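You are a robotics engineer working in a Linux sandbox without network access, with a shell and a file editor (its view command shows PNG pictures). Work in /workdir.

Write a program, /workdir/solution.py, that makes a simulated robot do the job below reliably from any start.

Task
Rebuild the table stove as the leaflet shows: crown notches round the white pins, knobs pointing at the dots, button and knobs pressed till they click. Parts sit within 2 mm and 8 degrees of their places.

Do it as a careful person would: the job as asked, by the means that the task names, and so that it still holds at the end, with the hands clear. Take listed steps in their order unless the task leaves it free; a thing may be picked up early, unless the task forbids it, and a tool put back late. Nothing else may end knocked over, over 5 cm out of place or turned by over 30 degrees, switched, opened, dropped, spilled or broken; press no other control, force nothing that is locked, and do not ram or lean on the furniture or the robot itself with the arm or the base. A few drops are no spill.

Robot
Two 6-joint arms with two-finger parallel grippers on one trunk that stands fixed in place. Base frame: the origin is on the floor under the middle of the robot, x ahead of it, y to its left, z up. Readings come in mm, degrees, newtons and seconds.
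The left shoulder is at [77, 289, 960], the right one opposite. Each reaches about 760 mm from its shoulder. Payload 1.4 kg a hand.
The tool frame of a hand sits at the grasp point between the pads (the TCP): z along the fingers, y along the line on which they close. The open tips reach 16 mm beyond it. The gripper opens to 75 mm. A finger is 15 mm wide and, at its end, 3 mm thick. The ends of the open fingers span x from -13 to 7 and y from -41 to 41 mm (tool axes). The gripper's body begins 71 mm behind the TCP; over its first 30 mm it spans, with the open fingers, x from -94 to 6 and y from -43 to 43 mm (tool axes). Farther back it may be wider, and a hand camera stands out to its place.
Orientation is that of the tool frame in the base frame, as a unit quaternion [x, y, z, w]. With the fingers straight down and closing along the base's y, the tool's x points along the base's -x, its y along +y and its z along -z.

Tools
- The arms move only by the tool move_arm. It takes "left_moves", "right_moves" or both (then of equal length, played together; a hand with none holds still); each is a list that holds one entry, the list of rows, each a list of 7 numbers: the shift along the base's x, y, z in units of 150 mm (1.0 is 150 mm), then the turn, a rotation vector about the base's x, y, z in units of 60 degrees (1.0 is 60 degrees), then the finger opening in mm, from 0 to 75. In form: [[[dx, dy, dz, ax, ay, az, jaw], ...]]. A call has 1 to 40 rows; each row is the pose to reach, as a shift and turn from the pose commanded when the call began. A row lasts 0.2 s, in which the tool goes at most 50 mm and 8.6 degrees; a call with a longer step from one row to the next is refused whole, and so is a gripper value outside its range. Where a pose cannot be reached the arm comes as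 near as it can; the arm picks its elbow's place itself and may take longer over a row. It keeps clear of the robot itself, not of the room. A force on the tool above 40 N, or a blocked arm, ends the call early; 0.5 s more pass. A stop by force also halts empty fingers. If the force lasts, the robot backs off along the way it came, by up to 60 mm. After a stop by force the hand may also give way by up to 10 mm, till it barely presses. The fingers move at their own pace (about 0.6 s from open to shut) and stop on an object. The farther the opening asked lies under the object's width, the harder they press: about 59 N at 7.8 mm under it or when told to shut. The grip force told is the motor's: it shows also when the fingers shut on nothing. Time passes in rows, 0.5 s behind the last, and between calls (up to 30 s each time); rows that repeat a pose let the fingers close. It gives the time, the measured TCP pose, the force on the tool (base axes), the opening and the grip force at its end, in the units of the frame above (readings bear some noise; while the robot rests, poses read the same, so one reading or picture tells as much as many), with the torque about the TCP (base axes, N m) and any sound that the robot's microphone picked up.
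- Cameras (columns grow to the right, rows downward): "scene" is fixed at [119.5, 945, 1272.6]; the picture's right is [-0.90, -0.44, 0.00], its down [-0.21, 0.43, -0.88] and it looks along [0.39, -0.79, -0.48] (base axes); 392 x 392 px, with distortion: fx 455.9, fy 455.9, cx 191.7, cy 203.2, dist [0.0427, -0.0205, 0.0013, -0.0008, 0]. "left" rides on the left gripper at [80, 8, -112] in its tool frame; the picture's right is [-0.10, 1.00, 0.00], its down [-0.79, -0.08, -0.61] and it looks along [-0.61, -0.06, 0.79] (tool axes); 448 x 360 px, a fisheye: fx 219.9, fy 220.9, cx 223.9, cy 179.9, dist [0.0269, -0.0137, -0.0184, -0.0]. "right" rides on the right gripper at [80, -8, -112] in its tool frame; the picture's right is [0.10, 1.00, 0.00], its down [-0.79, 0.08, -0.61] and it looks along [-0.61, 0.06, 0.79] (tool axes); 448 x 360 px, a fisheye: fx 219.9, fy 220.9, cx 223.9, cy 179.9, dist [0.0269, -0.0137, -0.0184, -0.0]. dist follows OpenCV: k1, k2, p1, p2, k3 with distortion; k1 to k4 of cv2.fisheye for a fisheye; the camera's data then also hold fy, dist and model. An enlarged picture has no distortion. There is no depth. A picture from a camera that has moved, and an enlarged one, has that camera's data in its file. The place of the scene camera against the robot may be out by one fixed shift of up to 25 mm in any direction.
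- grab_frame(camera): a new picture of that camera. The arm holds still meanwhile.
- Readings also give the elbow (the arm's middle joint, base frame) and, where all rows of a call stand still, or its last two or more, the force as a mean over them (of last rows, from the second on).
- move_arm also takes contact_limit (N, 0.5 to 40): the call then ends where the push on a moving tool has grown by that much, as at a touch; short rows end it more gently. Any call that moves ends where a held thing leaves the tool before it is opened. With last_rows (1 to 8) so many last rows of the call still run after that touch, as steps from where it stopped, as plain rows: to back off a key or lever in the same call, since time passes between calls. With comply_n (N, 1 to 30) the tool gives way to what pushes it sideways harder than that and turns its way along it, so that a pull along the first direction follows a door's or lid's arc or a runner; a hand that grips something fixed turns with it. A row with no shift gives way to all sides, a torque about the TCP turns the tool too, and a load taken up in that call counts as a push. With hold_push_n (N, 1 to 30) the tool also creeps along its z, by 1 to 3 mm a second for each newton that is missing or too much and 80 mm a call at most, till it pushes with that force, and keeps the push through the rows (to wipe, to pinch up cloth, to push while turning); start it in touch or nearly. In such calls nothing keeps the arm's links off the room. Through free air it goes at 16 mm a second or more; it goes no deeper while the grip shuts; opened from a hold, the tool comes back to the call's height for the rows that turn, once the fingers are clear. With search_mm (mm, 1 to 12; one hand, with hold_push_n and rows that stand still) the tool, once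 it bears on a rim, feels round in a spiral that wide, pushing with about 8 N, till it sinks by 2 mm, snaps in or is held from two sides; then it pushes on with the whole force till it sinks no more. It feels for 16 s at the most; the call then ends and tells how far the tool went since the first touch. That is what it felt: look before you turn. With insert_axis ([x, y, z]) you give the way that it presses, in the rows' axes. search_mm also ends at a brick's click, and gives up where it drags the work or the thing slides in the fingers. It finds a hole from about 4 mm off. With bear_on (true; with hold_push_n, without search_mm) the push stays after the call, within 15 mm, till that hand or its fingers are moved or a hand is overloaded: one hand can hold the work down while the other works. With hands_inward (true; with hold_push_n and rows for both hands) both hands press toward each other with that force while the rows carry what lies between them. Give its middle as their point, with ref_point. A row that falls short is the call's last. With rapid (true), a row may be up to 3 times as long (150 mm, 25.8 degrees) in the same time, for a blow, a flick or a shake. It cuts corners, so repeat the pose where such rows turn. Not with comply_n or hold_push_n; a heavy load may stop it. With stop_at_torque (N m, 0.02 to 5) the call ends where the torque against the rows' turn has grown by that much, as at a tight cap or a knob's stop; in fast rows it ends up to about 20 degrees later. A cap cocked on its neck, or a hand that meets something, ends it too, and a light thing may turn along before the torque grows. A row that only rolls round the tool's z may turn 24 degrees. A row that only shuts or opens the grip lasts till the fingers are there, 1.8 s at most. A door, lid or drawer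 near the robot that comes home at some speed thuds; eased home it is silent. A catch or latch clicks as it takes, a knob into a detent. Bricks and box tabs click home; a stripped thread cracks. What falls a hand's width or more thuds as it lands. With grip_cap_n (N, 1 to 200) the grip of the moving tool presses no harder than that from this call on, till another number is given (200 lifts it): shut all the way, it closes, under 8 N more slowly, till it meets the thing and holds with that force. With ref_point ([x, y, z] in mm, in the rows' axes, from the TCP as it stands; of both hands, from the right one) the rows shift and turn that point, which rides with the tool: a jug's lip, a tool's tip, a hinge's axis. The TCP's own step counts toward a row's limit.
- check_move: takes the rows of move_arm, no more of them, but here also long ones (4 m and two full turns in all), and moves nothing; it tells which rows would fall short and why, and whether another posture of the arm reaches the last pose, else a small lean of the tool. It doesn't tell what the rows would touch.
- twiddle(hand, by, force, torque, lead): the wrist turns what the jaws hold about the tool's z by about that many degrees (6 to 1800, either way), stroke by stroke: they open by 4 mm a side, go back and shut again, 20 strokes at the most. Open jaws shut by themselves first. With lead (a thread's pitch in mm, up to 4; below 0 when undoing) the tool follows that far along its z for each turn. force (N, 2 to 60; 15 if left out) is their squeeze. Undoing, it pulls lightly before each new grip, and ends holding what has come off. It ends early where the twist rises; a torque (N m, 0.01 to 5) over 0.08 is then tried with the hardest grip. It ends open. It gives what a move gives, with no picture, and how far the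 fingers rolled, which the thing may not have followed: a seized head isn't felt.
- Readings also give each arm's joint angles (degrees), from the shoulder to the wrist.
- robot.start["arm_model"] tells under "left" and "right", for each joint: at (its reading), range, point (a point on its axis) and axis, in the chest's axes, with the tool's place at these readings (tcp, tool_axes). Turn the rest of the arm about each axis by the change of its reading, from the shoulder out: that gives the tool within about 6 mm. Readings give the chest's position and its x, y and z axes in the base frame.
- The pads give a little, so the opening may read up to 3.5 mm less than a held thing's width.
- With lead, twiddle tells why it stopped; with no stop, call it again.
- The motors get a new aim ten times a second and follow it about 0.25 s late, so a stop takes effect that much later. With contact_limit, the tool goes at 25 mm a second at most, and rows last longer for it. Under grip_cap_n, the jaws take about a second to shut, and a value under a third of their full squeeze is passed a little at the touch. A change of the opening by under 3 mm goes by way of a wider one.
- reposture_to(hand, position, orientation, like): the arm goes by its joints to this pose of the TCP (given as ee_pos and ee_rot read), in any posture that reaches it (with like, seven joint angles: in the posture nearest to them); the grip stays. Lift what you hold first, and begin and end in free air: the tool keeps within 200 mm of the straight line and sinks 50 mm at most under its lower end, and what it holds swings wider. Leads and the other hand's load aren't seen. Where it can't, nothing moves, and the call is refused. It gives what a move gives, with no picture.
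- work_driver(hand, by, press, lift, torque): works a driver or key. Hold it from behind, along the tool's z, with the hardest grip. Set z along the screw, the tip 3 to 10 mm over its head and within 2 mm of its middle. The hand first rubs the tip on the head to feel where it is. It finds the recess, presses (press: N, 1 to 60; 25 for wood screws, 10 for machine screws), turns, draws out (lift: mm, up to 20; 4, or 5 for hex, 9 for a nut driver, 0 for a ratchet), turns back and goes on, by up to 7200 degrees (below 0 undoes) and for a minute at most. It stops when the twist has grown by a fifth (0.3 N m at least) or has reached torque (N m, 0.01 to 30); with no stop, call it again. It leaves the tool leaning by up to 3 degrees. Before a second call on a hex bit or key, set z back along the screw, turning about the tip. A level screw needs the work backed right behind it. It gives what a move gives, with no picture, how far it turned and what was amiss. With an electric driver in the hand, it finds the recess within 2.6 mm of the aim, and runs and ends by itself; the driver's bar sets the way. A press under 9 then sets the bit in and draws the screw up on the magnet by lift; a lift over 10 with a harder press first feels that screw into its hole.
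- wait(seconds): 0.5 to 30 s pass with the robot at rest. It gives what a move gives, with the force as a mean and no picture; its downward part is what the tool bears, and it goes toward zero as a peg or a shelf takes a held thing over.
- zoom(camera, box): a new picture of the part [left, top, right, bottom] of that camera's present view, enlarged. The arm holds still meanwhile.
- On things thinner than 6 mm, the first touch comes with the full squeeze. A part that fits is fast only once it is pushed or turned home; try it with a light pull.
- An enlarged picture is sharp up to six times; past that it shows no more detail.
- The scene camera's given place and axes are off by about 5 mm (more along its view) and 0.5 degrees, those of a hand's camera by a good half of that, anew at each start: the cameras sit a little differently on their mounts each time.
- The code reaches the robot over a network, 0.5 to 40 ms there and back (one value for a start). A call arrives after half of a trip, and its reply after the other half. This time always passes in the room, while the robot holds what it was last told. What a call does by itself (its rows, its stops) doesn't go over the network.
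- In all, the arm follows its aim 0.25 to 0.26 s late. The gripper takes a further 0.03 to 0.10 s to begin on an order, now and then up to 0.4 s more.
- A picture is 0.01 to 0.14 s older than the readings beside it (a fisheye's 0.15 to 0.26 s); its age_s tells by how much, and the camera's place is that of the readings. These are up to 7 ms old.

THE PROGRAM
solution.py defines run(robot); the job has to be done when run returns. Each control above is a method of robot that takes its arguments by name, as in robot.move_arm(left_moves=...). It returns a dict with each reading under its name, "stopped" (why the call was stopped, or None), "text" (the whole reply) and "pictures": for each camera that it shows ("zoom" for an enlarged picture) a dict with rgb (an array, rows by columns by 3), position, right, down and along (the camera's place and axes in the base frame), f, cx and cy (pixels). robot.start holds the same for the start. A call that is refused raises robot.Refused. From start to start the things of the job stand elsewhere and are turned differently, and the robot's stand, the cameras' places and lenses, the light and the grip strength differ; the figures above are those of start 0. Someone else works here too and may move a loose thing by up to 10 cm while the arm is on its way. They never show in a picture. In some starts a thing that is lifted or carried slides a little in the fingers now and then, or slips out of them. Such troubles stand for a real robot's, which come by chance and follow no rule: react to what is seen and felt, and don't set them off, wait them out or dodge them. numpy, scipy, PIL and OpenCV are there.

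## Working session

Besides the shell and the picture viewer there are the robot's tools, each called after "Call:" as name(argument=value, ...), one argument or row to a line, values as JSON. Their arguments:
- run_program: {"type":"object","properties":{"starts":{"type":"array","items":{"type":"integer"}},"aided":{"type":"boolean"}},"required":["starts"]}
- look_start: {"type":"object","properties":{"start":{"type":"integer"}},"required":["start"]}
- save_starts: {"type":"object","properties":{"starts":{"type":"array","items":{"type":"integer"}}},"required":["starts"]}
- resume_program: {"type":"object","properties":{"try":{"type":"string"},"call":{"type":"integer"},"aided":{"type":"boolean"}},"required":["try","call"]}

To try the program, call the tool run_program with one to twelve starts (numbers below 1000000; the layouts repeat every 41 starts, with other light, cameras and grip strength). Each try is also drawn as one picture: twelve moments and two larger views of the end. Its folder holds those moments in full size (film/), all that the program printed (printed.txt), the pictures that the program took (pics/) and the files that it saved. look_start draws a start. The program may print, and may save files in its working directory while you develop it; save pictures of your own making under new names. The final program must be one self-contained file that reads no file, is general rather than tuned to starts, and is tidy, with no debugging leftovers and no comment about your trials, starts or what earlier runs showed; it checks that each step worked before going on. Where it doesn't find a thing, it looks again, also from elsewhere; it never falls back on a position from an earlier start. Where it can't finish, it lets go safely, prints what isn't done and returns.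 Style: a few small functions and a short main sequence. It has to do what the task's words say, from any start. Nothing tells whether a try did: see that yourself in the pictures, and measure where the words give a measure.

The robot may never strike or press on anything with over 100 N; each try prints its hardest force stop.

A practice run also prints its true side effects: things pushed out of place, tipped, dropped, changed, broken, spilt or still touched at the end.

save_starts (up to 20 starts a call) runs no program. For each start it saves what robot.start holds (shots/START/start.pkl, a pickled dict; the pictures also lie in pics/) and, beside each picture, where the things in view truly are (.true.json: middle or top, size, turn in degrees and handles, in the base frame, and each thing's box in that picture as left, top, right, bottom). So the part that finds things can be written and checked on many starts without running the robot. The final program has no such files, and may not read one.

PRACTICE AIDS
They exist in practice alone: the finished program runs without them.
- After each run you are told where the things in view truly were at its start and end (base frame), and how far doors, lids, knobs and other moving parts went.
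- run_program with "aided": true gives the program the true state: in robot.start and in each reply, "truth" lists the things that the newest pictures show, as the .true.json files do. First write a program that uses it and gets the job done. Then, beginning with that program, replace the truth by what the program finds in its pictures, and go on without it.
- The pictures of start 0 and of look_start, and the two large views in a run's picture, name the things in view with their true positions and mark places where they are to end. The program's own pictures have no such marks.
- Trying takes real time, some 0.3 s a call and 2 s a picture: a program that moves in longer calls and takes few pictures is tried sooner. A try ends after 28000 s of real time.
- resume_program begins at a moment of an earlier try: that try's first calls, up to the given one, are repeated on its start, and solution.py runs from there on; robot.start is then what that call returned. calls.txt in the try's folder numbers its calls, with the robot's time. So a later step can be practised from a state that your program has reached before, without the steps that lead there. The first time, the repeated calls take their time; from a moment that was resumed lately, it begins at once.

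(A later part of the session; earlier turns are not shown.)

View /workdir/v/m.png

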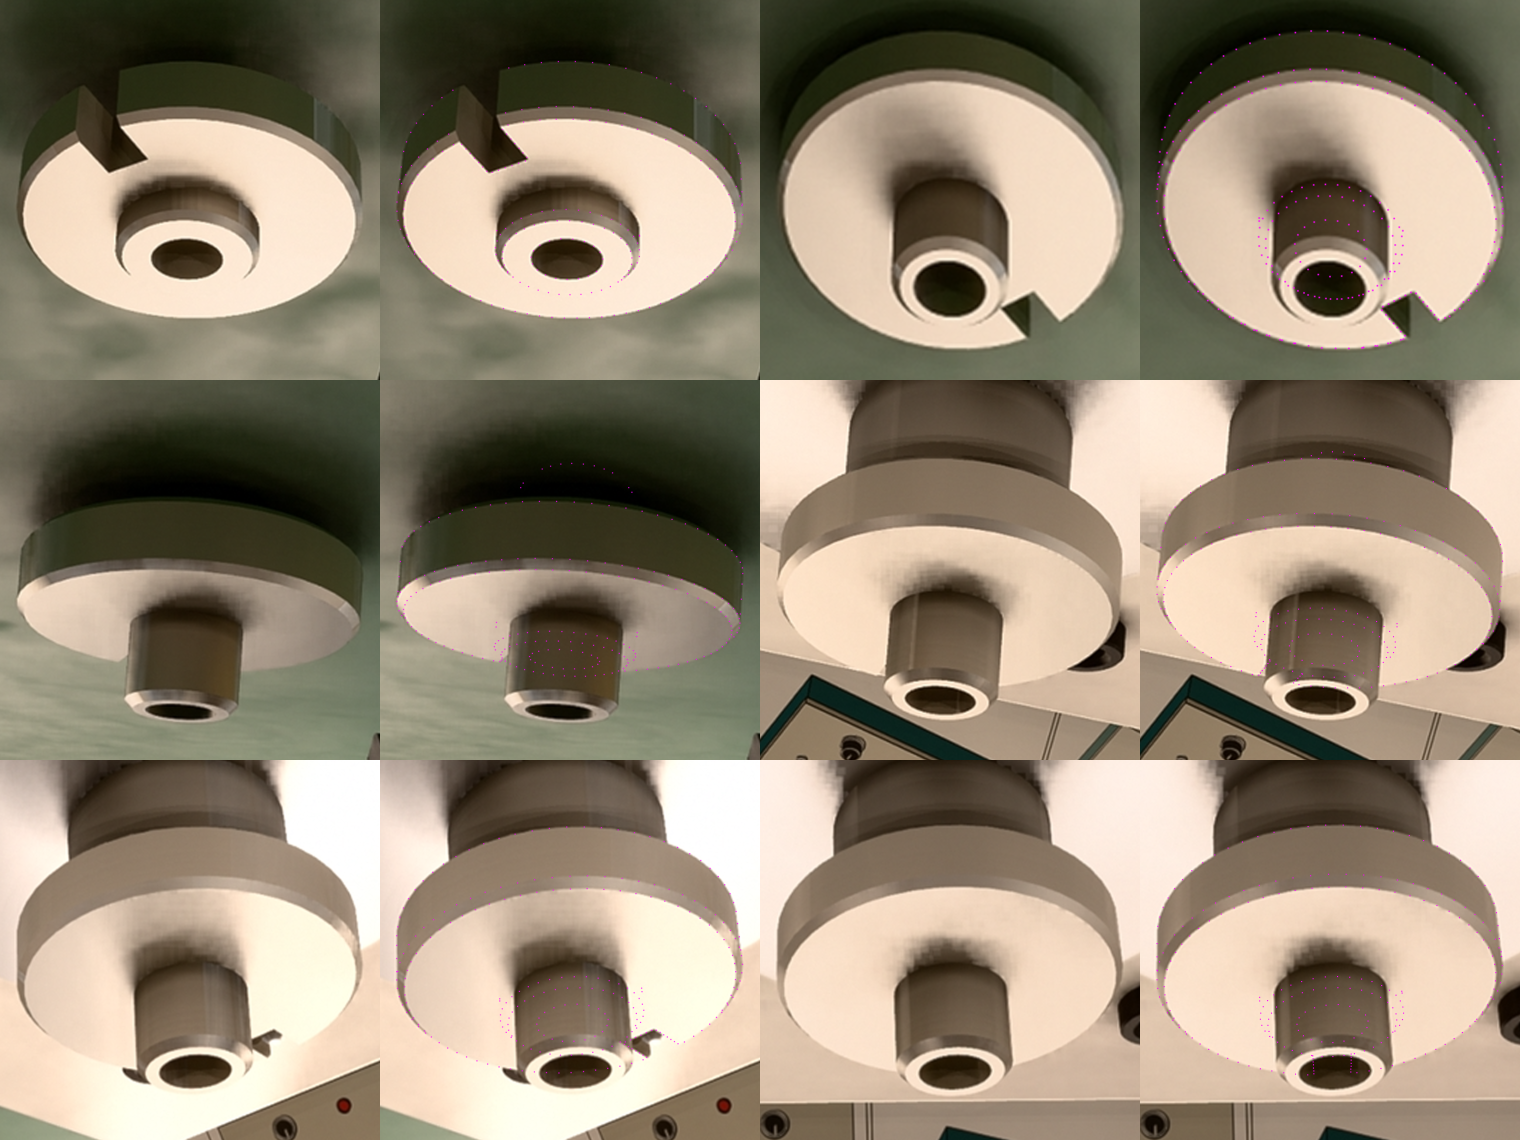

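```bash
cd /workdir; grep -v "nothing" runs/017_start4/all.txt | cut -c1-170 | sed -n 14,400p
```

```text
 119  322   v48 measure_loose 0.87 [-0.  -0.  -0.1  0.3 -0.7  0.1]
 122  326   lower short -0.1 [-0.2 -0.8] F [0.1 0.2 1.2]
 124  328   gap 56.8 off [-0.1 -0.3  0.   0.5 -0.2  0.6]
 126  333   v49 measure_held 0.79 [-0.  -0.6  0.4 -0.4  0.2 -0.8]
 131  339 LEG seat large crown left cost 1.4 tilt 15 [458.  41. 802.] -> [554. 169. 804.]
 135  350   v51 measure_loose 0.75 [-0.8 -0.2 -0.2  5.9 -2.4  1.5]
 139  352   v52 measure_loose 0.64 [-0.   0.1  0.2  0.5  1.3 -0.2]
 143  357   lower short 0.8 [-0.4 -0. ] F [ 1.3 -0.4  0.3]
 145  360   gap 56.1 off [-0.3  0.  -0.2 -0.1 -0.8 -0.4]
 147  362   v53 measure_held 0.75 [ 0.  -0.2  0.1 -1.3  1.  -0.3]
 148  362   v54 stove 0.95 [-0.1  0.  -0.3  0.1  0.6 -0.1]
 152  365   v55 measure_held 0.74 [-0.1 -0.2 -0.  -0.6  0.4 -0.1]
 153  365   v56 stove 0.94 [-0.2 -0.1 -0.   1.6  1.4  1.7]
 157  369   insert True calls 1 [-0.   0.1  4.5] F [-0.9  0.4 -1. ]
 159  372   press True calls 2 [-0.1  0.1 -1.6] F [-3.3  0.9 -1.2]
 162  374   v57 seated 0.75 [ 0.1  0.6 -0.1 -1.3 -0.2  1.4]
 163  374   v58 stove 0.95 [-0.1  0.  -0.2  0.2  0.8  0.1]
 163  374    seated? large crown 0.75 [-0.06  0.12  0.    0.14  0.44  1.47] across 0.2 along 1.5
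 163  374 LEG seat small crown right cost 3.6 tilt 29 [ 584. -352.  747.] -> [554.  -7. 804.]
 167  384   v60 measure_loose 0.92 [ 0.1  0.  -0.1 -1.9  4.1 -0.6]
 171  387   v61 measure_loose 0.91 [-0.2  0.2 -0.   0.2 -0.9  1.5]
 176  392   lower short 0.1 [0.8 0.3] F [ 1.1 -0.4 -0.1]
 178  395   gap 46.3 off [ 0.1  0.  -0.2 -0.6 -0.   0.9]
 180  398   v62 measure_held 0.82 [ 0.1 -0.3 -0.  -1.2  1.  -1.5]
 181  398   v63 stove 0.80 [ 0.1 -0.1 -0.   0.4  0.1  0.4]
 185  401   v64 measure_held 0.83 [-0.1  0.   0.   1.  -0.  -0.5]
 186  401   v65 stove 0.80 [ 0.   0.2 -0.   0.4 -0.3  0.5]
 190  405   insert True calls 1 [-0.1  0.1  4.4] F [ 0.8  0.5 -0.3]
 192  407   press True calls 2 [-0.8  0.8 -0.2] F [-2.9 -0.8  3. ]
 195  410   v66 seated 0.92 [ 0.1 -0.5  0.1  1.9 -0.8  3.1]
 196  410   v67 stove 0.83 [ 0.1 -0.  -0.   0.6 -0.4  0.2]
 196  410    seated? small crown 0.92 [ 0.12 -0.21  0.31  0.79  0.15  3.16] across 2.6 along 1.9
 196  410 Trying again: the small crown doesn't sit right
 196  410 LEG seat small crown right cost 4.0 tilt 29 [555.  -7. 807.] -> [554.  -7. 804.]
 198  412   v69 measure_loose 0.92 [-0.   0.   0.2 -1.4  2.2 -2.2]
 201  414   v70 measure_loose 0.92 [-0.   0.1 -0.1 -0.6 -0.4 -1.1]
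 206  419   lower short 0.1 [-0.2 -0.4] F [-0.8 -1.3 -0.4]
 208  422   gap 46.5 off [ 0.3  0.1  0.1 -0.6  0.8 -0.1]
 210  423   v71 measure_held 0.78 [-0.7  0.2  0.  -0.3  0.1  1. ]
 211  423   v72 stove 0.81 [ 0.1 -0.1  0.1 -0.   0.5  0.4]
 215  426   v73 measure_held 0.81 [-0.   0.1 -0.   1.  -0.1 -0.9]
 216  426   v74 stove 0.81 [ 0.1 -0.1 -0.   0.6 -0.4  0.7]
 220  431   insert True calls 1 [-0.4 -0.3  5.3] F [-0.8  0.3  0.3]
 222  433   press True calls 2 [-0.7 -0.2 -0.5] F [-5.5 -2.9  1.4]
 225  436   v75 seated 0.92 [ 0.2 -0.5  0.2  1.2  0.9  1.7]
 226  436   v76 stove 0.84 [ 0.1 -0.1  0.   0.3  0.4  0.6]
 226  436    seated? small crown 0.92 [ 0.07 -0.16  0.25  0.59 -0.01  1.2 ] across 1.2 along 0.6
 226  436 LEG stop large flame ring right cost 4.9 tilt 7 [ 404. -451.  739.] -> [440. -60. 802.]
 228  441   v78 measure_loose 0.84 [-1.7  1.1  0.  -2.7  2.6 -2. ]
 231  443   v79 measure_loose 0.77 [-0.2  0.2 -0.  -0.4  1.3 -0. ]
 235  448   lower short -0.2 [-0.4 -0.3] F [-0.3 -0.2  1. ]
 237  450   gap 42.4 off [ 0.   0.  -0.2  0.4  0.1  0.4]
 238  452   move r {} [354.09  60.71] z 815.7 F [ 1.7 -0.1 -0.4] stopped in row 3 (right hand): the held thing left the tool; the commanded pose is now the measured one
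 238  452 Trying again: the large flame ring has left the fingers
 246  463 v83 [ 406. -450.  740.] large flame ring 0.65 [ 405. -453.  739.] tilt 2
 295  560 v106 [642. 464. 748.] pan support 0.71 [636. 464. 742.] tilt 5
 295  560 LEG stop large flame ring right cost 4.9 tilt 7 [ 405. -453.  739.] -> [440. -60. 802.]
 298  568   v108 measure_loose 0.81 [-0.8  2.9 -0.  -3.1  1.6 -1.7]
 301  571   v109 measure_loose 0.77 [ 0.1  0.2  0.   0.2  2.3 -0.3]
 307  576   lower short -0.3 [-0.4  0.3] F [-0.2  0.6 -0.4]
 309  579   gap 41.7 off [ 0.1  0.  -0.   0.3  0.2  0.3]
 311  582   v110 measure_held 0.84 [-0.1  0.2  0.  -1.2 -2.1  0.3]
 316  589 LEG seat large flame ring left cost 1.7 tilt 25 [441. -61. 801.] -> [554. 169. 825.]
 321  602   v112 measure_loose 0.62 [ 0.9  0.8  0.   1.2 -5.6  4.3]
 325  605   v113 measure_loose 0.65 [-0.6  0.1  0.   1.2 -1.8  0.6]
 329  610   lower short 0.1 [-0.  -0.1] F [ 0.4 -0.8  0.4]
 331  613   gap 40.7 off [ 0.4  0.  -0.1  0.1  0.4 -0.1]
 333  615   v114 measure_held 0.81 [-0.1 -0.4 -0.   0.4  0.9 -0.4]
 334  615   v115 stove 0.86 [-0.  -0.1 -0.2  0.5  0.6  0.8]
 338  618   v116 measure_held 0.84 [-0.3  0.2 -0.   0.5  0.3  0.1]
 339  618   v117 stove 0.82 [-0.1 -0.1 -0.   1.   1.9  0.8]
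 343  622   insert True calls 1 [ 0.4 -0.1 -1.1] F [-1.7  0.7  1.2]
 345  625   press True calls 2 [ 0.7  0.8 -1. ] F [ 0.5 -1.4  3.2]
 348  628   v118 seated 0.58 [-0.6 -1.5 -0.   0.1  0.7  3. ]
 349  628   v119 stove 0.80 [-0.   0.  -0.1  0.4  1.5  0.6]
 349  628    seated? large flame ring 0.58 [ 1.62 -0.72  0.    0.66  1.07  2.28] across 0.9 along 2.4
 349  628 LEG seat small flame ring right cost 4.3 tilt 29 [ 342. -203.  737.] -> [554.  -7. 825.]
 353  638   v121 measure_loose 0.87 [-0.8 -0.  -0.  -1.7 -3.4  0.9]
 355  640   v122 measure_loose 0.86 [-0.1  0.2  0.  -1.3  0.1 -2.2]
 362  646   lower short 1.1 [3.7 1.5] F [-4.7 -2.4 16.5]
 364  649   gap 30.8 off [-0.4  0.5  0.4 -3.7 -2.1 -0.2]
 366  652   v123 measure_held 0.82 [ 0.   0.5 -0.   2.5  3.9  0.4]
 367  652   v124 stove 0.76 [ 0.1  0.1  0.3 -0.8  2.2  0.1]
 371  655   v125 measure_held 0.79 [ 0.   0.1  0.  -0.5 -0.9 -0.5]
 372  655   v126 stove 0.75 [ 0.1  0.2 -0.   0.4 -0.5  1. ]
 376  658   v127 measure_held 0.79 [ 0.   0.1  0.   0.4 -0.6 -0.9]
 377  658   v128 stove 0.77 [0.  0.2 0.1 0.1 0.1 0.4]
 381  662   insert True calls 1 [-0.3  0.5 -0.6] F [-3.4 -1.6  3.4]
 383  664   press True calls 2 [-0.2  0.6 -0.9] F [-2.  -0.4  4.8]
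 386  667   v129 seated 0.78 [-0.3 -0.1 -0.   0.2 -0.7  1.9]
 387  667   v130 stove 0.80 [ 0.1  0.1  0.1 -0.1  0.8  0.1]
 387  667    seated? small flame ring 0.78 [ 0.1  -0.12 -0.    0.68 -0.08  1.28] across 1.3 along 0.6
 387  667 LEG seat large cap left cost 3.4 tilt 22 [337. -80. 739.] -> [554. 169. 831.]
 390  676   v132 measure_loose 0.92 [-5.3  0.7  0.   1.7 -6.4  4.1]
 394  679   v133 measure_loose 0.91 [-0.1  0.  -0.  -0.2 -0.6  1.1]
 397  682   lower short 0.6 [-0.1  0.4] F [-0.7  0.3  0.2]
 399  685   gap 50.3 off [ 0.1  0.2 -0.5 -0.6 -0.7 -0.2]
 401  689   v134 measure_held 0.77 [-0.4  0.   0.   0.1  0.1 -0.5]
 402  689   v135 stove 0.65 [-0.   0.3 -0.1 -1.4  0.  -1.5]
 406  692   v136 measure_held 0.79 [-0.2  0.   0.  -0.2 -0.   0.7]
 407  692   v137 stove 0.68 [ 0.1  0.2 -0.2 -1.7 -1.  -0.5]
 411  697   insert True calls 1 [ 0.2  0.6 -1.3] F [ 1.  -0.3  0.7]
 413  699   press True calls 2 [-0.   0.3 -1.9] F [1.2 0.9 2.4]
 416  702   v138 seated 0.86 [ 0.3 -0.  -0.   0.2  0.5  2.5]
 417  702   v139 stove 0.73 [ 0.   0.3 -0.1 -1.7 -0.4 -0.1]
 417  702    seated? large cap 0.86 [-0.02  0.01 -0.   -0.48 -0.12  0.14] across 0.4 along 0.4
 417  702 LEG stop small cap right cost 14.5 tilt 0 [ 477. -281.  745.] -> [ 420. -260.  748.]
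 420  710   v141 measure_loose 0.92 [-1.7 -2.7 -0.   1.6  2.3 -0. ]
 422  712   v142 measure_loose 0.95 [-0.3 -0.3  0.  -0.2 -0.  -3. ]
 427  716   lower short 0.2 [ 0.3 -0.2] F [-2.9 -0.7  0. ]
 429  719   gap 40.5 off [ 0.2  0.  -0.1 -0.6  0.4 -0.1]
 431  722   v143 measure_held 0.93 [ 0.3  0.1 -0.  -0.2  2.5  2.7]
 437  729 LEG seat small cap right cost 5.9 tilt 29 [ 420. -260.  745.] -> [554.  -7. 831.]
 439  734   v145 measure_loose 0.95 [-0.7  0.4 -0.  -2.5  2.6  0.6]
 442  736   v146 measure_loose 0.89 [ 0.1  0.2 -0.  -1.5 -0.2 -0.8]
 445  740   lower short -0.1 [0.3 0.1] F [-1.  -0.1  0.4]
 447  742   gap 40.5 off [-0.1 -0.1  0.4 -0.3 -0.9 -0.3]
 449  745   v147 measure_held 0.70 [ 0.4  0.2  0.  -0.6 -1.   0.8]
 450  745   v148 stove 0.77 [0.1 0.1 0.1 0.6 0.3 0.4]
 454  749   v149 measure_held 0.66 [ 0.1 -0.   0.   0.5  0.6 -0.3]
 455  749   v150 stove 0.79 [ 0.1  0.1 -0.   0.6 -0.2  1.2]
 459  752   v151 measure_held 0.65 [-0.1 -0.1 -0.   0.3  0.7 -0.7]
 460  752   v152 stove 0.78 [ 0.1  0.2  0.1 -0.   0.9  0.8]
 464  757   insert True calls 1 [-0.1  0.3 -0.5] F [-2.3 -1.6  3.7]
 466  759   press True calls 2 [-0.3  0.5 -0.8] F [-2.4 -1.2  5.3]
 469  762   v153 seated 0.88 [-0.5 -0.2 -0.   0.7  0.5  2. ]
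 470  762   v154 stove 0.81 [ 0.1  0.1  0.2 -0.1  1.3  0.8]
 470  762    seated? small cap 0.88 [-0.07  0.16 -0.    0.55 -0.24  1.2 ] across 1.2 along 0.7
 470  762 LEG seat pan support left cost 1.4 tilt 15 [397. 372. 748.] -> [554. 169. 802.]
 473  769   v157 measure_loose 0.67 [ 0.1 -0.2  0.1 -0.2 -0.3 -0.7]
 481  778   lower short 0.1 [ 0.3 -0.2] F [1.1 0.5 0.6]
 483  780   gap 5.2 off [-0.1 -0.  -0.3 -0.4  0.   0. ]
 485  784   v158 measure_held 0.60 [-0.4 -0.3 -0.   0.2 -1.2  0.3]
 486  784   v159 stove 0.65 [-0.2  0.  -0.2 -1.2 -1.3 -1.2]
 490  788   v160 measure_held 0.62 [-0.1  0.   0.1 -0.2 -0.1  0.5]
 491  788   v161 stove 0.64 [-0.2  0.1 -0.2 -1.3 -0.9 -0.8]
 495  793   insert True calls 1 [ 0.1 -0.  -1.7] F [-3.5  1.  -0.5]
 497  796   press True calls 2 [ 0.4  0.2 -1.7] F [ 1.3 -0.3  1.4]
 500  799   v162 seated 0.63 [ 0.1  0.3 -0.2 -1.8 -0.6  3.2]
 501  799   v163 stove 0.71 [-0.2  0.1 -0.2 -1.8 -1.  -1.2]
 501  799    seated? pan support 0.63 [ 0.12  0.12  0.15 -0.47 -0.13  1.96] across 1.1 along 1.7
 501  799 LEG seat pan support left cost 3.1 tilt 29 [636. 464. 742.] -> [554.  -7. 802.]
 503  803   v165 measure_loose 0.65 [-0.  -0.1 -0.2 -1.2 -0.4 -0.5]
 509  810   lower short 0.0 [ 0.2 -0.2] F [1.6 0.3 1.3]
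 511  813   gap 5.3 off [-0.  -0.2  0.1  0.6  0.3  0.5]
 513  817   v166 measure_held 0.36 [ 0.7  1.  -0.2 -2.7  1.1 -1.3]
 514  817   v167 stove 0.62 [-0.4  0.1  0.1 -0.7 -1.  -0. ]
 518  821   v168 measure_held 0.40 [ 1.1  0.4  0.1 -0.   0.5 -0.6]
 519  821   v169 stove 0.67 [-0.6 -0.1  0.2 -0.1 -0.8  0.4]
 523  827   insert True calls 1 [ 0.2 -0.8  0.6] F [-2.6  1.   3.1]
 525  829   press True calls 2 [-0.4  0.5 -2.7] F [-2.8  1.7  3.7]
 528  833   v170 seated 0.62 [ 0.2  0.5  0.1 -0.5 -0.3  2.9]
 529  833   v171 stove 0.61 [-0.2  0.2  0.1 -1.1 -0.9 -0.1]
 529  833    seated? pan support 0.62 [-0.18  0.05 -0.12 -0.04  0.12  0.86] across 0.5 along 0.7
 529  833 LEG stop knob right cost 4.5 tilt 7 [ 444. -139.  747.] -> [440. -40. 802.]
 532  844   v174 measure_loose 0.80 [-0.1  0.2 -0.5 -0.2  2.1 -1. ]
 535  846   v175 measure_loose 0.76 [-0.  -0.   0.2  0.2 -0.6 -0.5]
 542  852   lower short -0.5 [ 0.1 -0.7] F [ 3.   0.8 -0.7]
 544  855   gap 28.6 off [-0.2 -0.   0.  -0.3 -0.6  0.1]
 547  863   v176 measure_held 0.76 [-0.3 -0.2  0.4  1.6  0.3  0.8]
 553  870 LEG seat knob left cost 1.1 tilt 15 [440. -41. 801.] -> [439. 169. 803.]
 558  884   v179 measure_loose 0.69 [ 0.5  0.4 -0.4 -3.4 -4.8  4.3]
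 562  887   v180 measure_loose 0.73 [-0.1  0.1  0.2  0.6 -1.7  0.2]
 564  890   lower short 0.5 [ 0.1 -0.7] F [-2.7  3.8  0.6]
 566  892   gap 27.4 off [-0.  -0.2  0.3  0.9 -0.3 -0.7]
 569  901   v181 measure_held 0.72 [ 0.2 -0.4 -0.7 -0.3  0.9 -0.4]
 570  901   v182 stove 0.54 [-0.1  0.1  0.   1.6 -1.   0.2]
 573  905   v183 measure_held 0.67 [-0.2 -0.1  0.1  0.1  0.9 -0.5]
 574  905   v184 stove 0.54 [-0.3  0.1 -0.   1.9 -0.9 -0.6]
 578  911   insert True calls 1 [ 0.4 -0.5  1.7] F [ 1.2 -0.1  0.5]
 579  912   move l {} [4.04 0.54] z 826.3 F [-1.4  0.7  5.3] heard: snap
 580  913   press True calls 2 [-0.2 -1.  -0.1] F [-1.9 -0.5  2.1]
 583  916   v185 seated 0.74 [ 0.4 -0.  -0.2 -1.   1.   2.9]
 584  916   v186 stove 0.54 [-0.   0.  -0.2  0.9 -1.6  0.5]
 584  916    seated? knob 0.74 [-0.19  0.18 -0.02 -0.13  0.59  1.74] across 0.9 along 1.6
 584  916 LEG seat button right cost 1.6 tilt 25 [ 467. -349.  747.] -> [439.  81. 803.]
 587  926   v188 measure_loose 0.90 [ 3.6  1.8  0.  -2.   1.6 -1.6]
 590  928   v189 measure_loose 0.94 [-3.5  0.   0.  -0.9 -2.2 -0.2]
 595  932   lower short 0.2 [-0.2  0.1] F [-2.2 -1.   1.2]
 597  935   gap 16.4 off [ 0.1  0.1  0.1 -0.  -0.1 -0.2]
 599  939   v190 measure_held 0.76 [-0.3  0.4 -0.   0.2 -0.3  0.6]
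 600  939   v191 stove 0.63 [ 0.2  0.2  0.1 -1.6 -0.1  1.3]
 604  942   v192 measure_held 0.76 [-0.6  0.3  0.   2.  -1.8  0.6]
 605  942   v193 stove 0.62 [ 0.1  0.2 -0.  -1.7 -1.   0.9]
 609  946   v194 measure_held 0.52 [ 3.9  0.9  0.   1.2 -2.  -2.3]
 610  946   v195 stove 0.61 [ 0.2  0.3  0.  -1.5 -0.6  1. ]
 614  949   v196 measure_held 0.71 [-4.8 -1.6 -0.   2.6 -1.6  2.6]
 615  949   v197 stove 0.64 [ 0.1 -0.1  0.1 -2.  -0.1  1.4]
 619  952   v198 measure_held 0.74 [ 0.4  1.4 -0.   2.1 -1.9  1. ]
 620  954   insert True calls 1 [-2.1 -1.8  0.5] F [ 1.7  4.5 -0.8]
 622  956   move r {} [6.5  1.02] z 821.6 F [-0.9  2.7  5.1] heard: snap
 623  957   press True calls 3 [-1.7 -2.1 -1.3] F [-1.1 -1.7 -1.8]
 626  960   v199 seated 0.92 [-0.3 -0.1  0.   1.7 -0.6 -0.3]
 627  960   v200 stove 0.64 [ 0.3  0.3  0.1 -1.4 -0.   1.4]
 627  960    seated? button 0.92 [-0.68  0.63 -0.   -1.15 -0.56 -0.98] across 1.0 along -1.1
 627  960 LEG seat knob right cost 0.6 tilt 15 [ 356. -265.  745.] -> [439.  -7. 803.]
 629  965   v202 measure_loose 0.80 [ 2.3 -0.5  1.1 -0.3  2.9 -1.1]
 633  968   v203 measure_loose 0.77 [ 0.  -0.1 -0.   0.6  1.4  0.2]
 637  972   lower short -0.2 [-0.2 -0. ] F [-1.3 -0.5  0.8]
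 639  975   gap 28.6 off [ 0.2 -0.2 -0.1  0.4 -0.1  0.7]
 641  979   v204 measure_held 0.77 [ 0.3 -0.4  0.5  0.9  3.7  0.4]
 642  979   v205 stove 0.62 [ 0.8 -0.   0.4 -2.   1.1 -1.5]
 646  983   v206 measure_held 0.76 [ 0.1 -0.1 -0.1 -0.4  1.8 -0.2]
 647  983   v207 stove 0.59 [ 0.4 -0.   0.3 -2.   0.7 -0.7]
 651  988   insert True calls 1 [-0.3 -0.5  3.9] F [ 0.1 -0.5  1.1]
 652  989   move r {} [6.17 0.62] z 822.6 F [ 1.4 -1.7  6.1] heard: snap
 653  990   press True calls 2 [-0.4 -0.6 -1.7] F [ 3.5 -1.5  5.6]
 656  993   v208 seated 0.80 [-0.4 -0.   0.   0.9  1.2  2.4]
 657  993   v209 stove 0.63 [ 0.8 -0.1  0.3 -1.6  0.9 -0.5]
 657  993    seated? knob 0.8 [-0.45  0.13 -0.27  0.04  0.53  0.44] across 0.5 along 0.5
 658  997 END calls 658 pics 190 real 1555 cpu 177
```

```bash
cd /workdir; grep -v "nothing" runs/017_start18/all.txt | cut -c1-170 | awk '$1>=195 && $1<=380 || $1>=470' | grep -v "stove 0\.\|lower short" | head -120
```

```text
 199  473 LEG seat small crown left cost 1.0 tilt 7 [380.  -0. 740.] -> [507. 274. 804.]
 204  486   v76 measure_loose 0.78 [-0.2  0.4 -0.4  1.6 -2.   1.2]
 206  488   v77 measure_loose 0.75 [ 0.  -0.   0.2  0.7  0.5 -2.3]
 212  495   move l {} [2.55 0.05] z 818.0 F [ 1.2 -0.7 -0.8] stopped in row 5 (left hand): the held thing left the tool; the commanded pose is now the measured one
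 212  495   gap 0.0 off [-0.1  0.2 -0.1 -0.2  0.2  0. ]
 214  502 Trying again: the small crown has left the fingers
 300  686 v117 [ 530. -302.  740.] knob 0.43 [ 542. -260.  755.] tilt 98
 304  694 v119 [366.  -8. 740.] small crown 0.85 [374.  -4. 743.] tilt 34
 332  756 v131 [706. -92. 740.] small cap 0.55 [707. -82. 738.] tilt 4
 332  756 LEG seat small crown left cost 3.0 tilt 15 [374.  -4. 743.] -> [507. 274. 804.]
 336  768   v133 measure_loose 0.84 [-0.7 -0.3  2.1  3.  -0.7  1. ]
 340  770   v134 measure_loose 0.87 [ 0.1  0.1 -1.9  0.9  1.2 -0.6]
 347  778   gap 46.5 off [ 0.1 -0.2 -0.2  0.6  0.2  0.7]
 350  785   v135 measure_held 0.78 [-0.1  0.2 -0.1 -2.5 -1.5  1.2]
 355  789   v137 measure_held 0.79 [ 0.  -0.1  0.1 -0.5  0.1 -0.3]
 360  793   insert True calls 1 [-1.1  0.   3.3] F [ 1.2  0.6 -0.5]
 362  796   press True calls 2 [-1.3  0.3 -0.2] F [2.  0.4 4.2]
 365  798   v139 seated 0.87 [-0.3  0.3 -0.1 -1.1  0.7  2.3]
 366  798    seated? small crown 0.87 [-0.11  0.07 -0.19  0.49 -0.55  1.83] across 1.0 along 1.7
 366  798 LEG seat large flame ring right cost 3.8 tilt 35 [ 386. -277.  742.] -> [508.  98. 825.]
 369  805   v142 measure_loose 0.05 [  9.9   8.9   0.   -4.2 -22.    5.6]
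 369  805 Trying again: the large flame ring is not where it lay
 377  821 v146 [ 392. -370.  740.] large flame ring 0.69 [ 392. -372.  738.] tilt 1
 377  821 LEG seat large flame ring right cost 4.8 tilt 35 [ 392. -372.  738.] -> [508.  98. 825.]
 379  827   v148 measure_loose 0.85 [ 0.5  0.1 -0.   0.2  3.3  0. ]
 471  937   press True calls 2 [-1.  -0.2 -0.9] F [-0.3 -3.2  5.5]
 474  940   v167 seated 0.70 [-0.4 -1.1  0.  -0.2  1.5  4.3]
 475  940    seated? small flame ring 0.7 [ 0.23 -0.18  0.   -0.47 -0.5   2.73] across 0.1 along 2.8
 475  940 LEG seat large cap left cost 3.5 tilt 29 [478. -73. 749.] -> [508.  98. 831.]
 477  945   v170 measure_loose 0.86 [-0.1  0.   0.   0.6  1.3  0.4]
 481  948   v171 measure_loose 0.82 [-0.1 -0.2  0.   0.5  0.2  0.3]
 489  956   gap 50.5 off [-0.3 -0.4 -0.   0.6 -0.7 -0. ]
 491  959   v172 measure_held 0.67 [-0.   0.1  0.  -0.8  2.   1.1]
 496  962   v174 measure_held 0.68 [ 0.  -0.1 -0.  -0.1  0.9 -0. ]
 500  967   insert True calls 1 [ 0.3 -0.  -0.5] F [-0.9  0.2  5.6]
 502  969   press True calls 2 [ 0.2 -1.  -0.8] F [-4.2  1.8  4.1]
 505  972   v176 seated 0.89 [0.3 0.5 0.  0.2 0.5 3.3]
 506  972    seated? large cap 0.89 [-0.27 -0.3   0.   -1.06 -0.7   2.47] across 2.2 along 1.8
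 506  972 Trying again: the large cap doesn't sit right
 506  972 LEG seat large cap left cost 2.7 tilt 22 [508.  98. 833.] -> [508.  98. 831.]
 508  974   v179 measure_loose 0.90 [-0.1 -0.2  0.   0.5 -0.6 -3.8]
 512  977   v180 measure_loose 0.88 [-0.  -0.2  0.   0.1  1.7  1.7]
 519  986   gap 0.0 off [ 0.1 -0.2  0.   0.8  1.   1.1]
 520  986   move l {} [26.89  9.76] z 906.1 F [-2.6  0.7  0. ] stopped in row 1 (left hand): the held thing left the tool; the commanded pose is now the measured one
 521  988 Trying again: the large cap has left the fingers
 659 1254 v243 [486. 262. 802.] large cap 0.56 [515. 275. 794.] tilt 7
 772 1460 v297 [482. 270. 802.] large cap 0.59 [514. 274. 793.] tilt 3
 794 1491 v309 [482. 276. 802.] large cap 0.60 [514. 274. 793.] tilt 3
 816 1521 v321 [482. 276. 802.] large cap 0.59 [514. 274. 793.] tilt 3
 840 1554 v334 [482. 276. 802.] large cap 0.59 [514. 275. 794.] tilt 3
 862 1585 v346 [482. 276. 802.] large cap 0.59 [514. 274. 794.] tilt 3
 886 1620 v359 [482. 276. 802.] large cap 0.58 [514. 274. 794.] tilt 3
 910 1656 v372 [482. 276. 802.] large cap 0.59 [514. 274. 794.] tilt 3
 932 1689 v384 [482. 276. 802.] large cap 0.59 [514. 274. 794.] tilt 3
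 956 1726 v397 [482. 276. 802.] large cap 0.58 [514. 274. 793.] tilt 3
1087 1970 Not done: the large cap and what follows it.
1088 1973 END calls 1088 pics 440 real 2817 cpu 401
```

```bash
cd /workdir; grep -h "seated?" runs/017_*/all.txt | grep -v "small crown 0\.[56]" | cut -c12-130
```

```text
  seated? small crown 0.85 [ 0.11 -0.01  0.07  0.25  0.21  0.71] across 0.7 along 0.2
  seated? large crown 0.82 [-0.17 -0.12  0.1   0.29 -0.18  0.43] across 0.3 along 0.4
  seated? small flame ring 0.75 [ 0.07  0.03 -0.    1.07  0.51  0.57] across 1.1 along -0.7
  seated? large flame ring 0.72 [-0.72 -0.42  0.    0.02 -0.65  0.97] across 0.5 along 1.0
  seated? small crown 0.92 [ 0.05 -0.06  0.41  0.13 -0.18  1.29] across 0.9 along 0.9
  seated? large crown 0.84 [ 0.17 -0.06  0.07 -0.22  0.21  1.35] across 0.6 along 1.3
  seated? small flame ring 0.78 [ 0.13 -0.04  0.    0.62  0.71 -0.22] across 0.5 along -0.8
  seated? large flame ring 0.74 [ 0.18 -0.04 -0.    0.28  0.92  1.38] across 1.4 along 0.9
  seated? small cap 0.88 [-0.1   0.05  0.    0.5   1.03  0.68] across 0.9 along 1.0
  seated? large cap 0.9 [ 0.24 -0.26 -0.    1.07  1.74 -0.3 ] across 1.4 along -1.5
  seated? pan support 0.67 [ 0.16 -0.09 -0.04  0.33  0.5   1.05] across 0.7 along 0.9
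  seated? pan support 0.68 [-0.08  0.02 -0.01 -0.2  -0.22  0.35] across 0.4 along 0.3
  seated? knob 0.81 [-0.01  0.14 -0.17 -0.59  0.21  2.38] across 0.5 along 2.4
  seated? large crown 0.88 [ 0.03 -0.12  0.01  0.23  0.39  1.69] across 1.0 along 1.4
  seated? small crown 0.87 [-0.11  0.07 -0.19  0.49 -0.55  1.83] across 1.0 along 1.7
  seated? large flame ring 0.74 [-0.13 -0.11 -0.    0.99 -0.49  1.13] across 1.2 along 1.0
  seated? small flame ring 0.7 [ 0.23 -0.18  0.   -0.47 -0.5   2.73] across 0.1 along 2.8
  seated? large cap 0.89 [-0.27 -0.3   0.   -1.06 -0.7   2.47] across 2.2 along 1.8
  seated? large crown 0.89 [ 0.02 -0.14 -0.16 -0.16  0.34  1.07] across 1.0 along 0.6
  seated? small crown 0.78 [0.13 0.1  0.35 0.21 0.75 3.29] across 2.8 along 1.8
  seated? small crown 0.74 [-0.18 -0.01  0.04  0.06 -0.01  1.04] across 0.3 along 1.0
  seated? large flame ring 0.73 [-0.04 -0.12  0.    0.77  0.7   1.07] across 1.5 along -0.2
  seated? small flame ring 0.74 [ 0.15 -0.11 -0.    0.05  0.37  1.43] across 1.3 along 0.7
  seated? large cap 0.89 [ 0.19 -0.23 -0.    1.12  1.66 -0.1 ] across 1.3 along -1.5
  seated? small cap 0.69 [ 0.89  0.95  0.   -0.61  1.22  2.09] across 2.4 along -0.2
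  seated? small cap 0.9 [ 0.17  0.07  0.   -0.44  0.16 -0.14] across 0.4 along -0.2
  seated? pan support 0.65 [ 0.06 -0.33 -0.19  0.22 -0.36 -1.27] across 1.1 along -0.7
  seated? pan support 0.67 [-0.03  0.06  0.07 -0.07 -0.32 -0.58] across 0.6 along -0.2
  seated? knob 0.76 [-0.7   0.62 -0.06 -2.42 -2.58  3.6 ] across 1.9 along 4.5
  seated? knob 0.82 [-0.24  0.19 -0.06 -0.19 -0.27  1.72] across 0.2 along 1.7
  seated? button 0.83 [ 0.25  0.78 -0.    0.31  0.01 -0.26] across 0.4 along -0.3
  seated? knob 0.78 [ 0.61  0.22  0.22  0.44 -0.53  0.89] across 0.7 along 1.0
  seated? large crown 0.8 [-0.1  -0.16 -0.31  0.26 -0.03 -0.51] across 0.1 along -0.5
  seated? small crown 0.86 [0.02 0.23 0.08 0.28 0.09 0.3 ] across 0.3 along 0.4
  seated? large flame ring 0.72 [-0.25 -0.17 -0.    1.13 -0.39  0.31] across 1.1 along 0.4
  seated? small flame ring 0.74 [0.   0.06 0.   0.92 0.17 0.33] across 0.8 along 0.5
  seated? large cap 0.84 [-0.49  0.21 -0.    1.12 -0.14 -1.47] across 1.3 along -1.3
  seated? small cap 0.83 [ 0.13 -0.06  0.    1.72  0.84 -0.78] across 0.8 along -1.9
  seated? pan support 0.59 [-0.12 -0.21 -0.25  0.45  0.27 -0.44] across 0.5 along -0.4
  seated? pan support 0.6 [-0.12 -0.12 -0.08  1.05  0.25 -0.08] across 1.0 along -0.3
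  seated? knob 0.69 [ 0.19 -0.44  0.57  0.01 -0.03 -0.78] across 0.1 along -0.8
  seated? button 0.98 [-6.08 -0.67  0.   -0.04 -1.65 -1.05] across 0.7 along -1.1
  seated? button 0.82 [ 0.66 -1.13  0.   -0.49 -0.08 -1.59] across 0.3 along -1.7
  seated? knob 0.73 [ 0.26  0.04 -0.06  0.09  0.28  0.25] across 0.2 along 0.3
  seated? small crown 0.85 [ 0.05 -0.02 -0.15 -0.05  0.02  1.59] across 1.1 along 1.2
  seated? large crown 0.75 [ 0.1  -0.15  0.09  0.32  0.53  1.51] across 1.1 along 1.2
  seated? small flame ring 0.72 [ 0.09 -0.15  0.    0.25 -0.14  2.  ] across 1.5 along 1.4
  seated? large flame ring 0.68 [-0.42 -1.14 -0.    0.15 -0.07  0.33] across 0.0 along 0.3
  seated? small cap 0.85 [ 0.41  0.26  0.   -0.93  0.04 -0.58] across 1.0 along -0.5
  seated? large cap 0.82 [ 0.05  0.01 -0.    0.59 -0.74  0.32] across 0.9 along -0.3
  seated? pan support 0.61 [ 0.03  0.18  0.13 -0.22  0.23 -0.04] across 0.2 along 0.1
  seated? pan support 0.45 [ 2.28  2.43  0.09 -1.72  0.63 -1.3 ] across 1.3 along -0.9
  seated? knob 0.8 [-0.01 -0.61  0.46 -0.16 -0.19  1.78] across 0.8 along 1.6
  seated? button 0.97 [-0.22  1.2  -0.   -0.57 -0.82  0.53] across 0.9 along 0.5
  seated? large crown 0.75 [-0.06  0.12  0.    0.14  0.44  1.47] across 0.2 along 1.5
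  seated? small crown 0.92 [ 0.12 -0.21  0.31  0.79  0.15  3.16] across 2.6 along 1.9
  seated? small crown 0.92 [ 0.07 -0.16  0.25  0.59 -0.01  1.2 ] across 1.2 along 0.6
  seated? large flame ring 0.58 [ 1.62 -0.72  0.    0.66  1.07  2.28] across 0.9 along 2.4
  seated? small flame ring 0.78 [ 0.1  -0.12 -0.    0.68 -0.08  1.28] across 1.3 along 0.6
  seated? large cap 0.86 [-0.02  0.01 -0.   -0.48 -0.12  0.14] across 0.4 along 0.4
  seated? small cap 0.88 [-0.07  0.16 -0.    0.55 -0.24  1.2 ] across 1.2 along 0.7
  seated? pan support 0.63 [ 0.12  0.12  0.15 -0.47 -0.13  1.96] across 1.1 along 1.7
  seated? pan support 0.62 [-0.18  0.05 -0.12 -0.04  0.12  0.86] across 0.5 along 0.7
  seated? knob 0.74 [-0.19  0.18 -0.02 -0.13  0.59  1.74] across 0.9 along 1.6
  seated? button 0.92 [-0.68  0.63 -0.   -1.15 -0.56 -0.98] across 1.0 along -1.1
  seated? knob 0.8 [-0.45  0.13 -0.27  0.04  0.53  0.44] across 0.5 along 0.5
```

```bash
cd /workdir; grep -v "nothing" runs/017_start0/all.txt | cut -c1-170 | awk '$1>=285' | head -60; echo; grep -v "nothing" runs/017_start19/all.txt | cut -c1-170 | awk '$1>=370 && $1<=510' | head -70
```

```text
 285  492   insert True calls 1 [-1.  -0.1 -0.9] F [0.2 1.9 4.4]
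 287  494   press True calls 2 [-0.8 -0.1 -1.4] F [-4.  -0.3  2.4]
 290  496   v89 seated 0.72 [-0.3 -0.  -0.  -1.9  0.6  2.7]
 291  496   v90 stove 0.86 [-0.1  0.2 -0.3 -0.6 -1.4 -0.4]
 291  496    seated? large flame ring 0.72 [-0.72 -0.42  0.    0.02 -0.65  0.97] across 0.5 along 1.0
 291  496 LEG drag small cap right cost 22.6 tilt 48 [ 747. -174.  738.] -> [ 734. -203.  740.]
 294  508   v92 measure_loose 0.79 [ 0.1  0.7  0.  -0.6  3.2 -1.4]
 301  517   v93 measure_loose 0.78 [ 0.1 -0.2  0.  15.1 26.3  2.1]
 301  517 Trying again: the small cap didn't slide
 301  517 LEG drag small cap right cost 22.6 tilt 48 [ 748. -174.  738.] -> [ 733. -206.  740.]
 304  526   v95 measure_loose 0.85 [-0.5  0.5  0.  -2.1  1.3 -1.7]
 311  535   v96 measure_loose 0.76 [-0.   0.5 -0.  16.8 31.8  3.1]
 311  535 Trying again: the small cap didn't slide
 311  535 LEG drag small cap right cost 25.0 tilt 55 [ 748. -173.  739.] -> [ 732. -206.  740.]
 313  539   v98 measure_loose 0.78 [ 0.3 -0.8 -0.  -1.6  2.7 -3.1]
 320  549   v99 measure_loose 0.79 [ 0.4 -0.7  0.  17.8 32.9  3.6]
 320  549 Trying again: the small cap didn't slide
 320  549 LEG drag small cap right cost 25.3 tilt 54 [ 748. -170.  739.] -> [ 733. -203.  740.]
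 322  554   v101 measure_loose 0.80 [-0.5  0.6 -0.  -2.4  1.8 -2.9]
 329  564   v102 measure_loose 0.75 [ 0.2 -0.8 -0.  22.1 33.5  1.8]
 329  564 Trying again: the small cap didn't slide
 329  564 LEG drag small cap right cost 28.4 tilt 48 [ 753. -168.  738.] -> [ 738. -200.  740.]
 332  572   v104 measure_loose 0.84 [-0.1  1.2 -0.  -1.7  1.8 -1.1]
 339  581   v105 measure_loose 0.80 [-0.2  0.3  0.  17.9 31.1  2.4]
 339  581 Trying again: the small cap didn't slide
 339  581 LEG drag small cap right cost 27.9 tilt 49 [ 754. -167.  738.] -> [ 738. -179.  740.]
 342  591   v107 measure_loose 0.88 [ 0.3 -0.5 -0.  -0.9  2.5 -1.8]
 349  599   v108 measure_loose 0.82 [ 0.2 -0.1 -0.  17.4  9.8  2. ]
 349  599 Trying again: the small cap didn't slide
 349  599 LEG drag small cap right cost 34.9 tilt 54 [ 754. -166.  739.] -> [ 739. -199.  740.]
 352  608   v110 measure_loose 0.79 [-0.6  0.4  0.  -1.6  0.5 -2.1]
 359  617   v111 measure_loose 0.81 [-0.3  0.4 -0.  17.2 31.   2.5]
 359  617 Trying again: the small cap didn't slide
 359  617 LEG drag small cap right cost 28.3 tilt 55 [ 754. -168.  738.] -> [ 735. -181.  740.]
 361  622   v113 measure_loose 0.74 [ 0.9 -0.5  0.  -1.1  0.  -2.8]
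 368  630   v114 measure_loose 0.59 [-3.1  3.3  0.  21.1 16.7 -1.3]
 368  630 Trying again: the small cap didn't slide
 374  645 v118 [ 746. -164.  740.] small cap 0.54 [ 749. -168.  739.] tilt 5
 374  645 LEG drag small cap right cost 42.6 tilt 49 [ 749. -168.  739.] -> [ 734. -200.  739.]
 377  653   v120 measure_loose 0.80 [-2.7  4.9 -0.   4.   0.6 -3.3]
 384  668   v121 measure_loose 0.00 [ 0. -0. -0.  0.  0.  0.]
 384  668 Trying again: the small cap is not where it lay
 390  679 v124 [ 748. -176.  740.] small cap 0.80 [ 753. -166.  737.] tilt 1
 390  679 LEG drag small cap right cost 43.0 tilt 54 [ 753. -166.  737.] -> [ 738. -198.  740.]
 392  683   v126 measure_loose 0.75 [ 0.1  1.2 -0.   0.4 -1.2 -1.6]
 399  693   v127 measure_loose 0.85 [-0.   0.4 -0.  14.7 35.   1.6]
 399  693 Trying again: the small cap didn't slide
 399  693 LEG drag small cap right cost 29.0 tilt 55 [ 753. -164.  737.] -> [ 733. -178.  740.]
 401  698   v129 measure_loose 0.76 [-0.1 -0.9 -0.  -1.4  1.7 -1.5]
 408  706   v130 measure_loose 0.72 [-0.1  1.2  0.  23.  11.1  3.6]
 408  706 Trying again: the small cap didn't slide
 408  706 LEG drag small cap right cost 30.4 tilt 55 [ 755. -165.  739.] -> [ 732. -181.  740.]
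 410  712   v132 measure_loose 0.90 [ 0.2 -1.   0.  -2.2  2.4 -1.9]
 417  721   v133 measure_loose 0.81 [-0.3  0.5  0.  25.1 13.5  1.6]
 417  721 Trying again: the small cap didn't slide
 417  721 LEG drag small cap right cost 31.3 tilt 55 [ 755. -166.  738.] -> [ 735. -179.  740.]
 420  731   v135 measure_loose 0.83 [ 0.2 -0.4 -0.  -1.2  0.  -2. ]
 427  740   v136 measure_loose 0.82 [-0.1  0.1 -0.  20.8 12.7  2.6]
 427  740 Trying again: the small cap didn't slide
 427  740 Not done: the small cap and what follows it.

 371  634   press True calls 2 [ 0.9 -0.9 -0.7] F [-5.3  1.3  2.3]
 374  636   v117 seated 0.89 [ 0.1 -0.3 -0.  -0.9 -0.3  0.7]
 375  636   v118 stove 0.85 [-0.2 -0.  -0.1 -0.  -0.2  0.1]
 375  636    seated? large cap 0.89 [ 0.19 -0.23 -0.    1.12  1.66 -0.1 ] across 1.3 along -1.5
 375  636 LEG drag small cap right cost 19.3 tilt 50 [ 745. -182.  736.] -> [ 722. -198.  740.]
 378  646   v120 measure_loose 0.83 [ 0.3 -0.9 -0.   0.5 -0.1  1. ]
 385  655   v121 measure_loose 0.84 [-0.1  0.  -0.  23.9 12.6  2.3]
 385  655 Trying again: the small cap didn't slide
 385  655 LEG drag small cap right cost 19.0 tilt 49 [ 747. -186.  739.] -> [ 724. -202.  740.]
 388  664   v123 measure_loose 0.87 [-0.1 -0.   0.  -1.9  3.  -1.9]
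 395  673   v124 measure_loose 0.81 [ 0.3  0.3  0.  22.1 14.5  2. ]
 395  673 Trying again: the small cap didn't slide
 395  673 LEG drag small cap right cost 21.8 tilt 55 [ 744. -184.  739.] -> [ 724. -198.  740.]
 397  677   v126 measure_loose 0.75 [ 0.  -0.4  0.  -1.2 -0.  -2.9]
 404  686   v127 measure_loose 0.78 [ 0.3 -0.8 -0.  22.6 15.2  3.4]
 404  686 Trying again: the small cap didn't slide
 404  686 LEG drag small cap right cost 21.6 tilt 54 [ 746. -183.  739.] -> [ 723. -199.  740.]
 406  693   v129 measure_loose 0.78 [-0.4  0.6  0.  -1.7 -2.  -2.1]
 410  698   move r {} [12.06  1.95] z 761.7 F [-2.4 -1.8  3.8] 
 413  702   v130 measure_loose 0.82 [-0.  -1.  -0.  24.5 16.   4.2]
 413  702 Trying again: the small cap didn't slide
 413  702 LEG drag small cap right cost 22.4 tilt 53 [ 746. -185.  741.] -> [ 723. -201.  740.]
 415  710   v132 measure_loose 0.75 [-0.2  1.8  0.  -2.9  2.8 -3. ]
 422  719   v133 measure_loose 0.82 [ 0.3  0.   0.  24.3 14.2  2.5]
 422  719 Trying again: the small cap didn't slide
 422  719 LEG drag small cap right cost 22.6 tilt 55 [ 744. -184.  740.] -> [ 725. -198.  740.]
 425  728   v135 measure_loose 0.79 [ 0.  -0.3 -0.   0.5 -0.5 -2.9]
 432  736   v136 measure_loose 0.84 [-0.3 -0.2  0.  20.2 13.9  2.2]
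 432  736 Trying again: the small cap didn't slide
 432  736 LEG drag small cap right cost 22.5 tilt 49 [ 745. -185.  739.] -> [ 722. -201.  740.]
 435  746   v138 measure_loose 0.85 [ 0.1 -0.2 -0.  -1.9  2.3 -1.6]
 439  751   move r {} [12.1   2.03] z 761.2 F [2.9 0.1 1.4] 
 442  755   v139 measure_loose 0.83 [ 0.2  0.2 -0.  24.7 14.6  3.2]
 442  755 Trying again: the small cap didn't slide
 442  755 LEG drag small cap right cost 22.8 tilt 48 [ 745. -184.  740.] -> [ 725. -197.  740.]
 445  765   v141 measure_loose 0.89 [ 0.   0.2  0.  -1.4  2.3 -2.4]
 450  773   move r {} [12.84  2.62] z 761.1 F [1.7 0.7 1.7] 
 452  774   v142 measure_loose 0.85 [-0.1  0.1 -0.  20.4 11.3  2.5]
 452  774 Trying again: the small cap didn't slide
 452  774 LEG drag small cap right cost 23.8 tilt 54 [ 744. -184.  740.] -> [ 725. -198.  740.]
 454  778   v144 measure_loose 0.76 [-0.1 -0.4 -0.  -1.1  2.2 -2.2]
 459  786   move r {} [12.27  2.59] z 762.3 F [1.7 0.4 1.9] 
 461  787   v145 measure_loose 0.81 [-0.4 -0.  -0.  20.9 10.5  1.8]
 461  787 Trying again: the small cap didn't slide
 461  787 LEG seat small cap right cost 20.7 tilt 52 [ 745. -185.  739.] -> [466. 164. 831.]
 463  792   v147 measure_loose 0.70 [ 0.8 -0.5  0.   0.1  0.1 -2.2]
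 467  795   v148 measure_loose 0.58 [ 0.4 -0.9  0.  -0.   0.5  1.1]
 473  802   lower short 0.1 [0.4 0.2] F [3.8 0.4 0.5]
 475  805   gap 40.7 off [-0.1 -0.4 -0.1  1.6 -0.4  0.3]
 477  809   v149 measure_held 0.56 [-0.7  1.7 -0.  -3.1 -0.2 -0.3]
 478  809   v150 stove 0.68 [-0.1  0.1 -0.3  0.2  1.6  0.7]
 482  812   v151 measure_held 0.43 [-0.1  0.4  0.  -2.7 -1.3 -0.5]
 483  812   v152 stove 0.68 [-0.1  0.2 -0.3 -0.4  1.5  1.3]
 490  821   move r {} [17.86  3.32] z 852.6 F [-2.4 -2.6  5.7] 
 491  822   move r {} [17.    3.37] z 853.6 F [-0.3 -0.3  2.4] 
 492  822   move r {} [15.82  3.47] z 853.7 F [1.3 1.2 2. ] 
 493  823   move r {} [14.14  3.28] z 854.3 F [0.3 0.8 1.3] 
 494  825   move r {} [21.52  3.65] z 852.1 F [-2.9 -3.3  7.3] 
 495  826   move r {} [21.13  4.14] z 853.6 F [1.5 0.8 3.4] 
 496  826   move r {} [19.22  3.57] z 853.6 F [-0.4 -0.6  3. ] 
 497  827   move r {} [16.75  3.24] z 853.9 F [2.  1.6 3. ] 
 498  828   move r {} [24.82  4.59] z 851.8 F [-2.9 -2.9  7.2] 
 499  829   move r {} [24.28  5.14] z 853.7 F [1.3 3.2 3.2] 
 500  830   move r {} [22.42  4.97] z 853.3 F [0.1 0.5 2.6] 
 501  831   move r {} [13.9   3.04] z 849.6 F [1.3 1.7 0.8] 
 502  832   move r {} [14.59  2.22] z 846.9 F [-2.6 -1.5  8.8] 
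 502  832   insert True calls 16 [-2.9 -2.5 -1. ] F [-2.6 -1.5  8.8]
 503  834   move r {} [16.26  2.22] z 845.7 F [-5.3 -4.5 11. ] 
 504  835   move r {} [15.16  2.34] z 846.5 F [-4.  -3.3  9.1] 
 504  835   press True calls 2 [-3.  -2.2 -1.4] F [-4.  -3.3  9.1]
```

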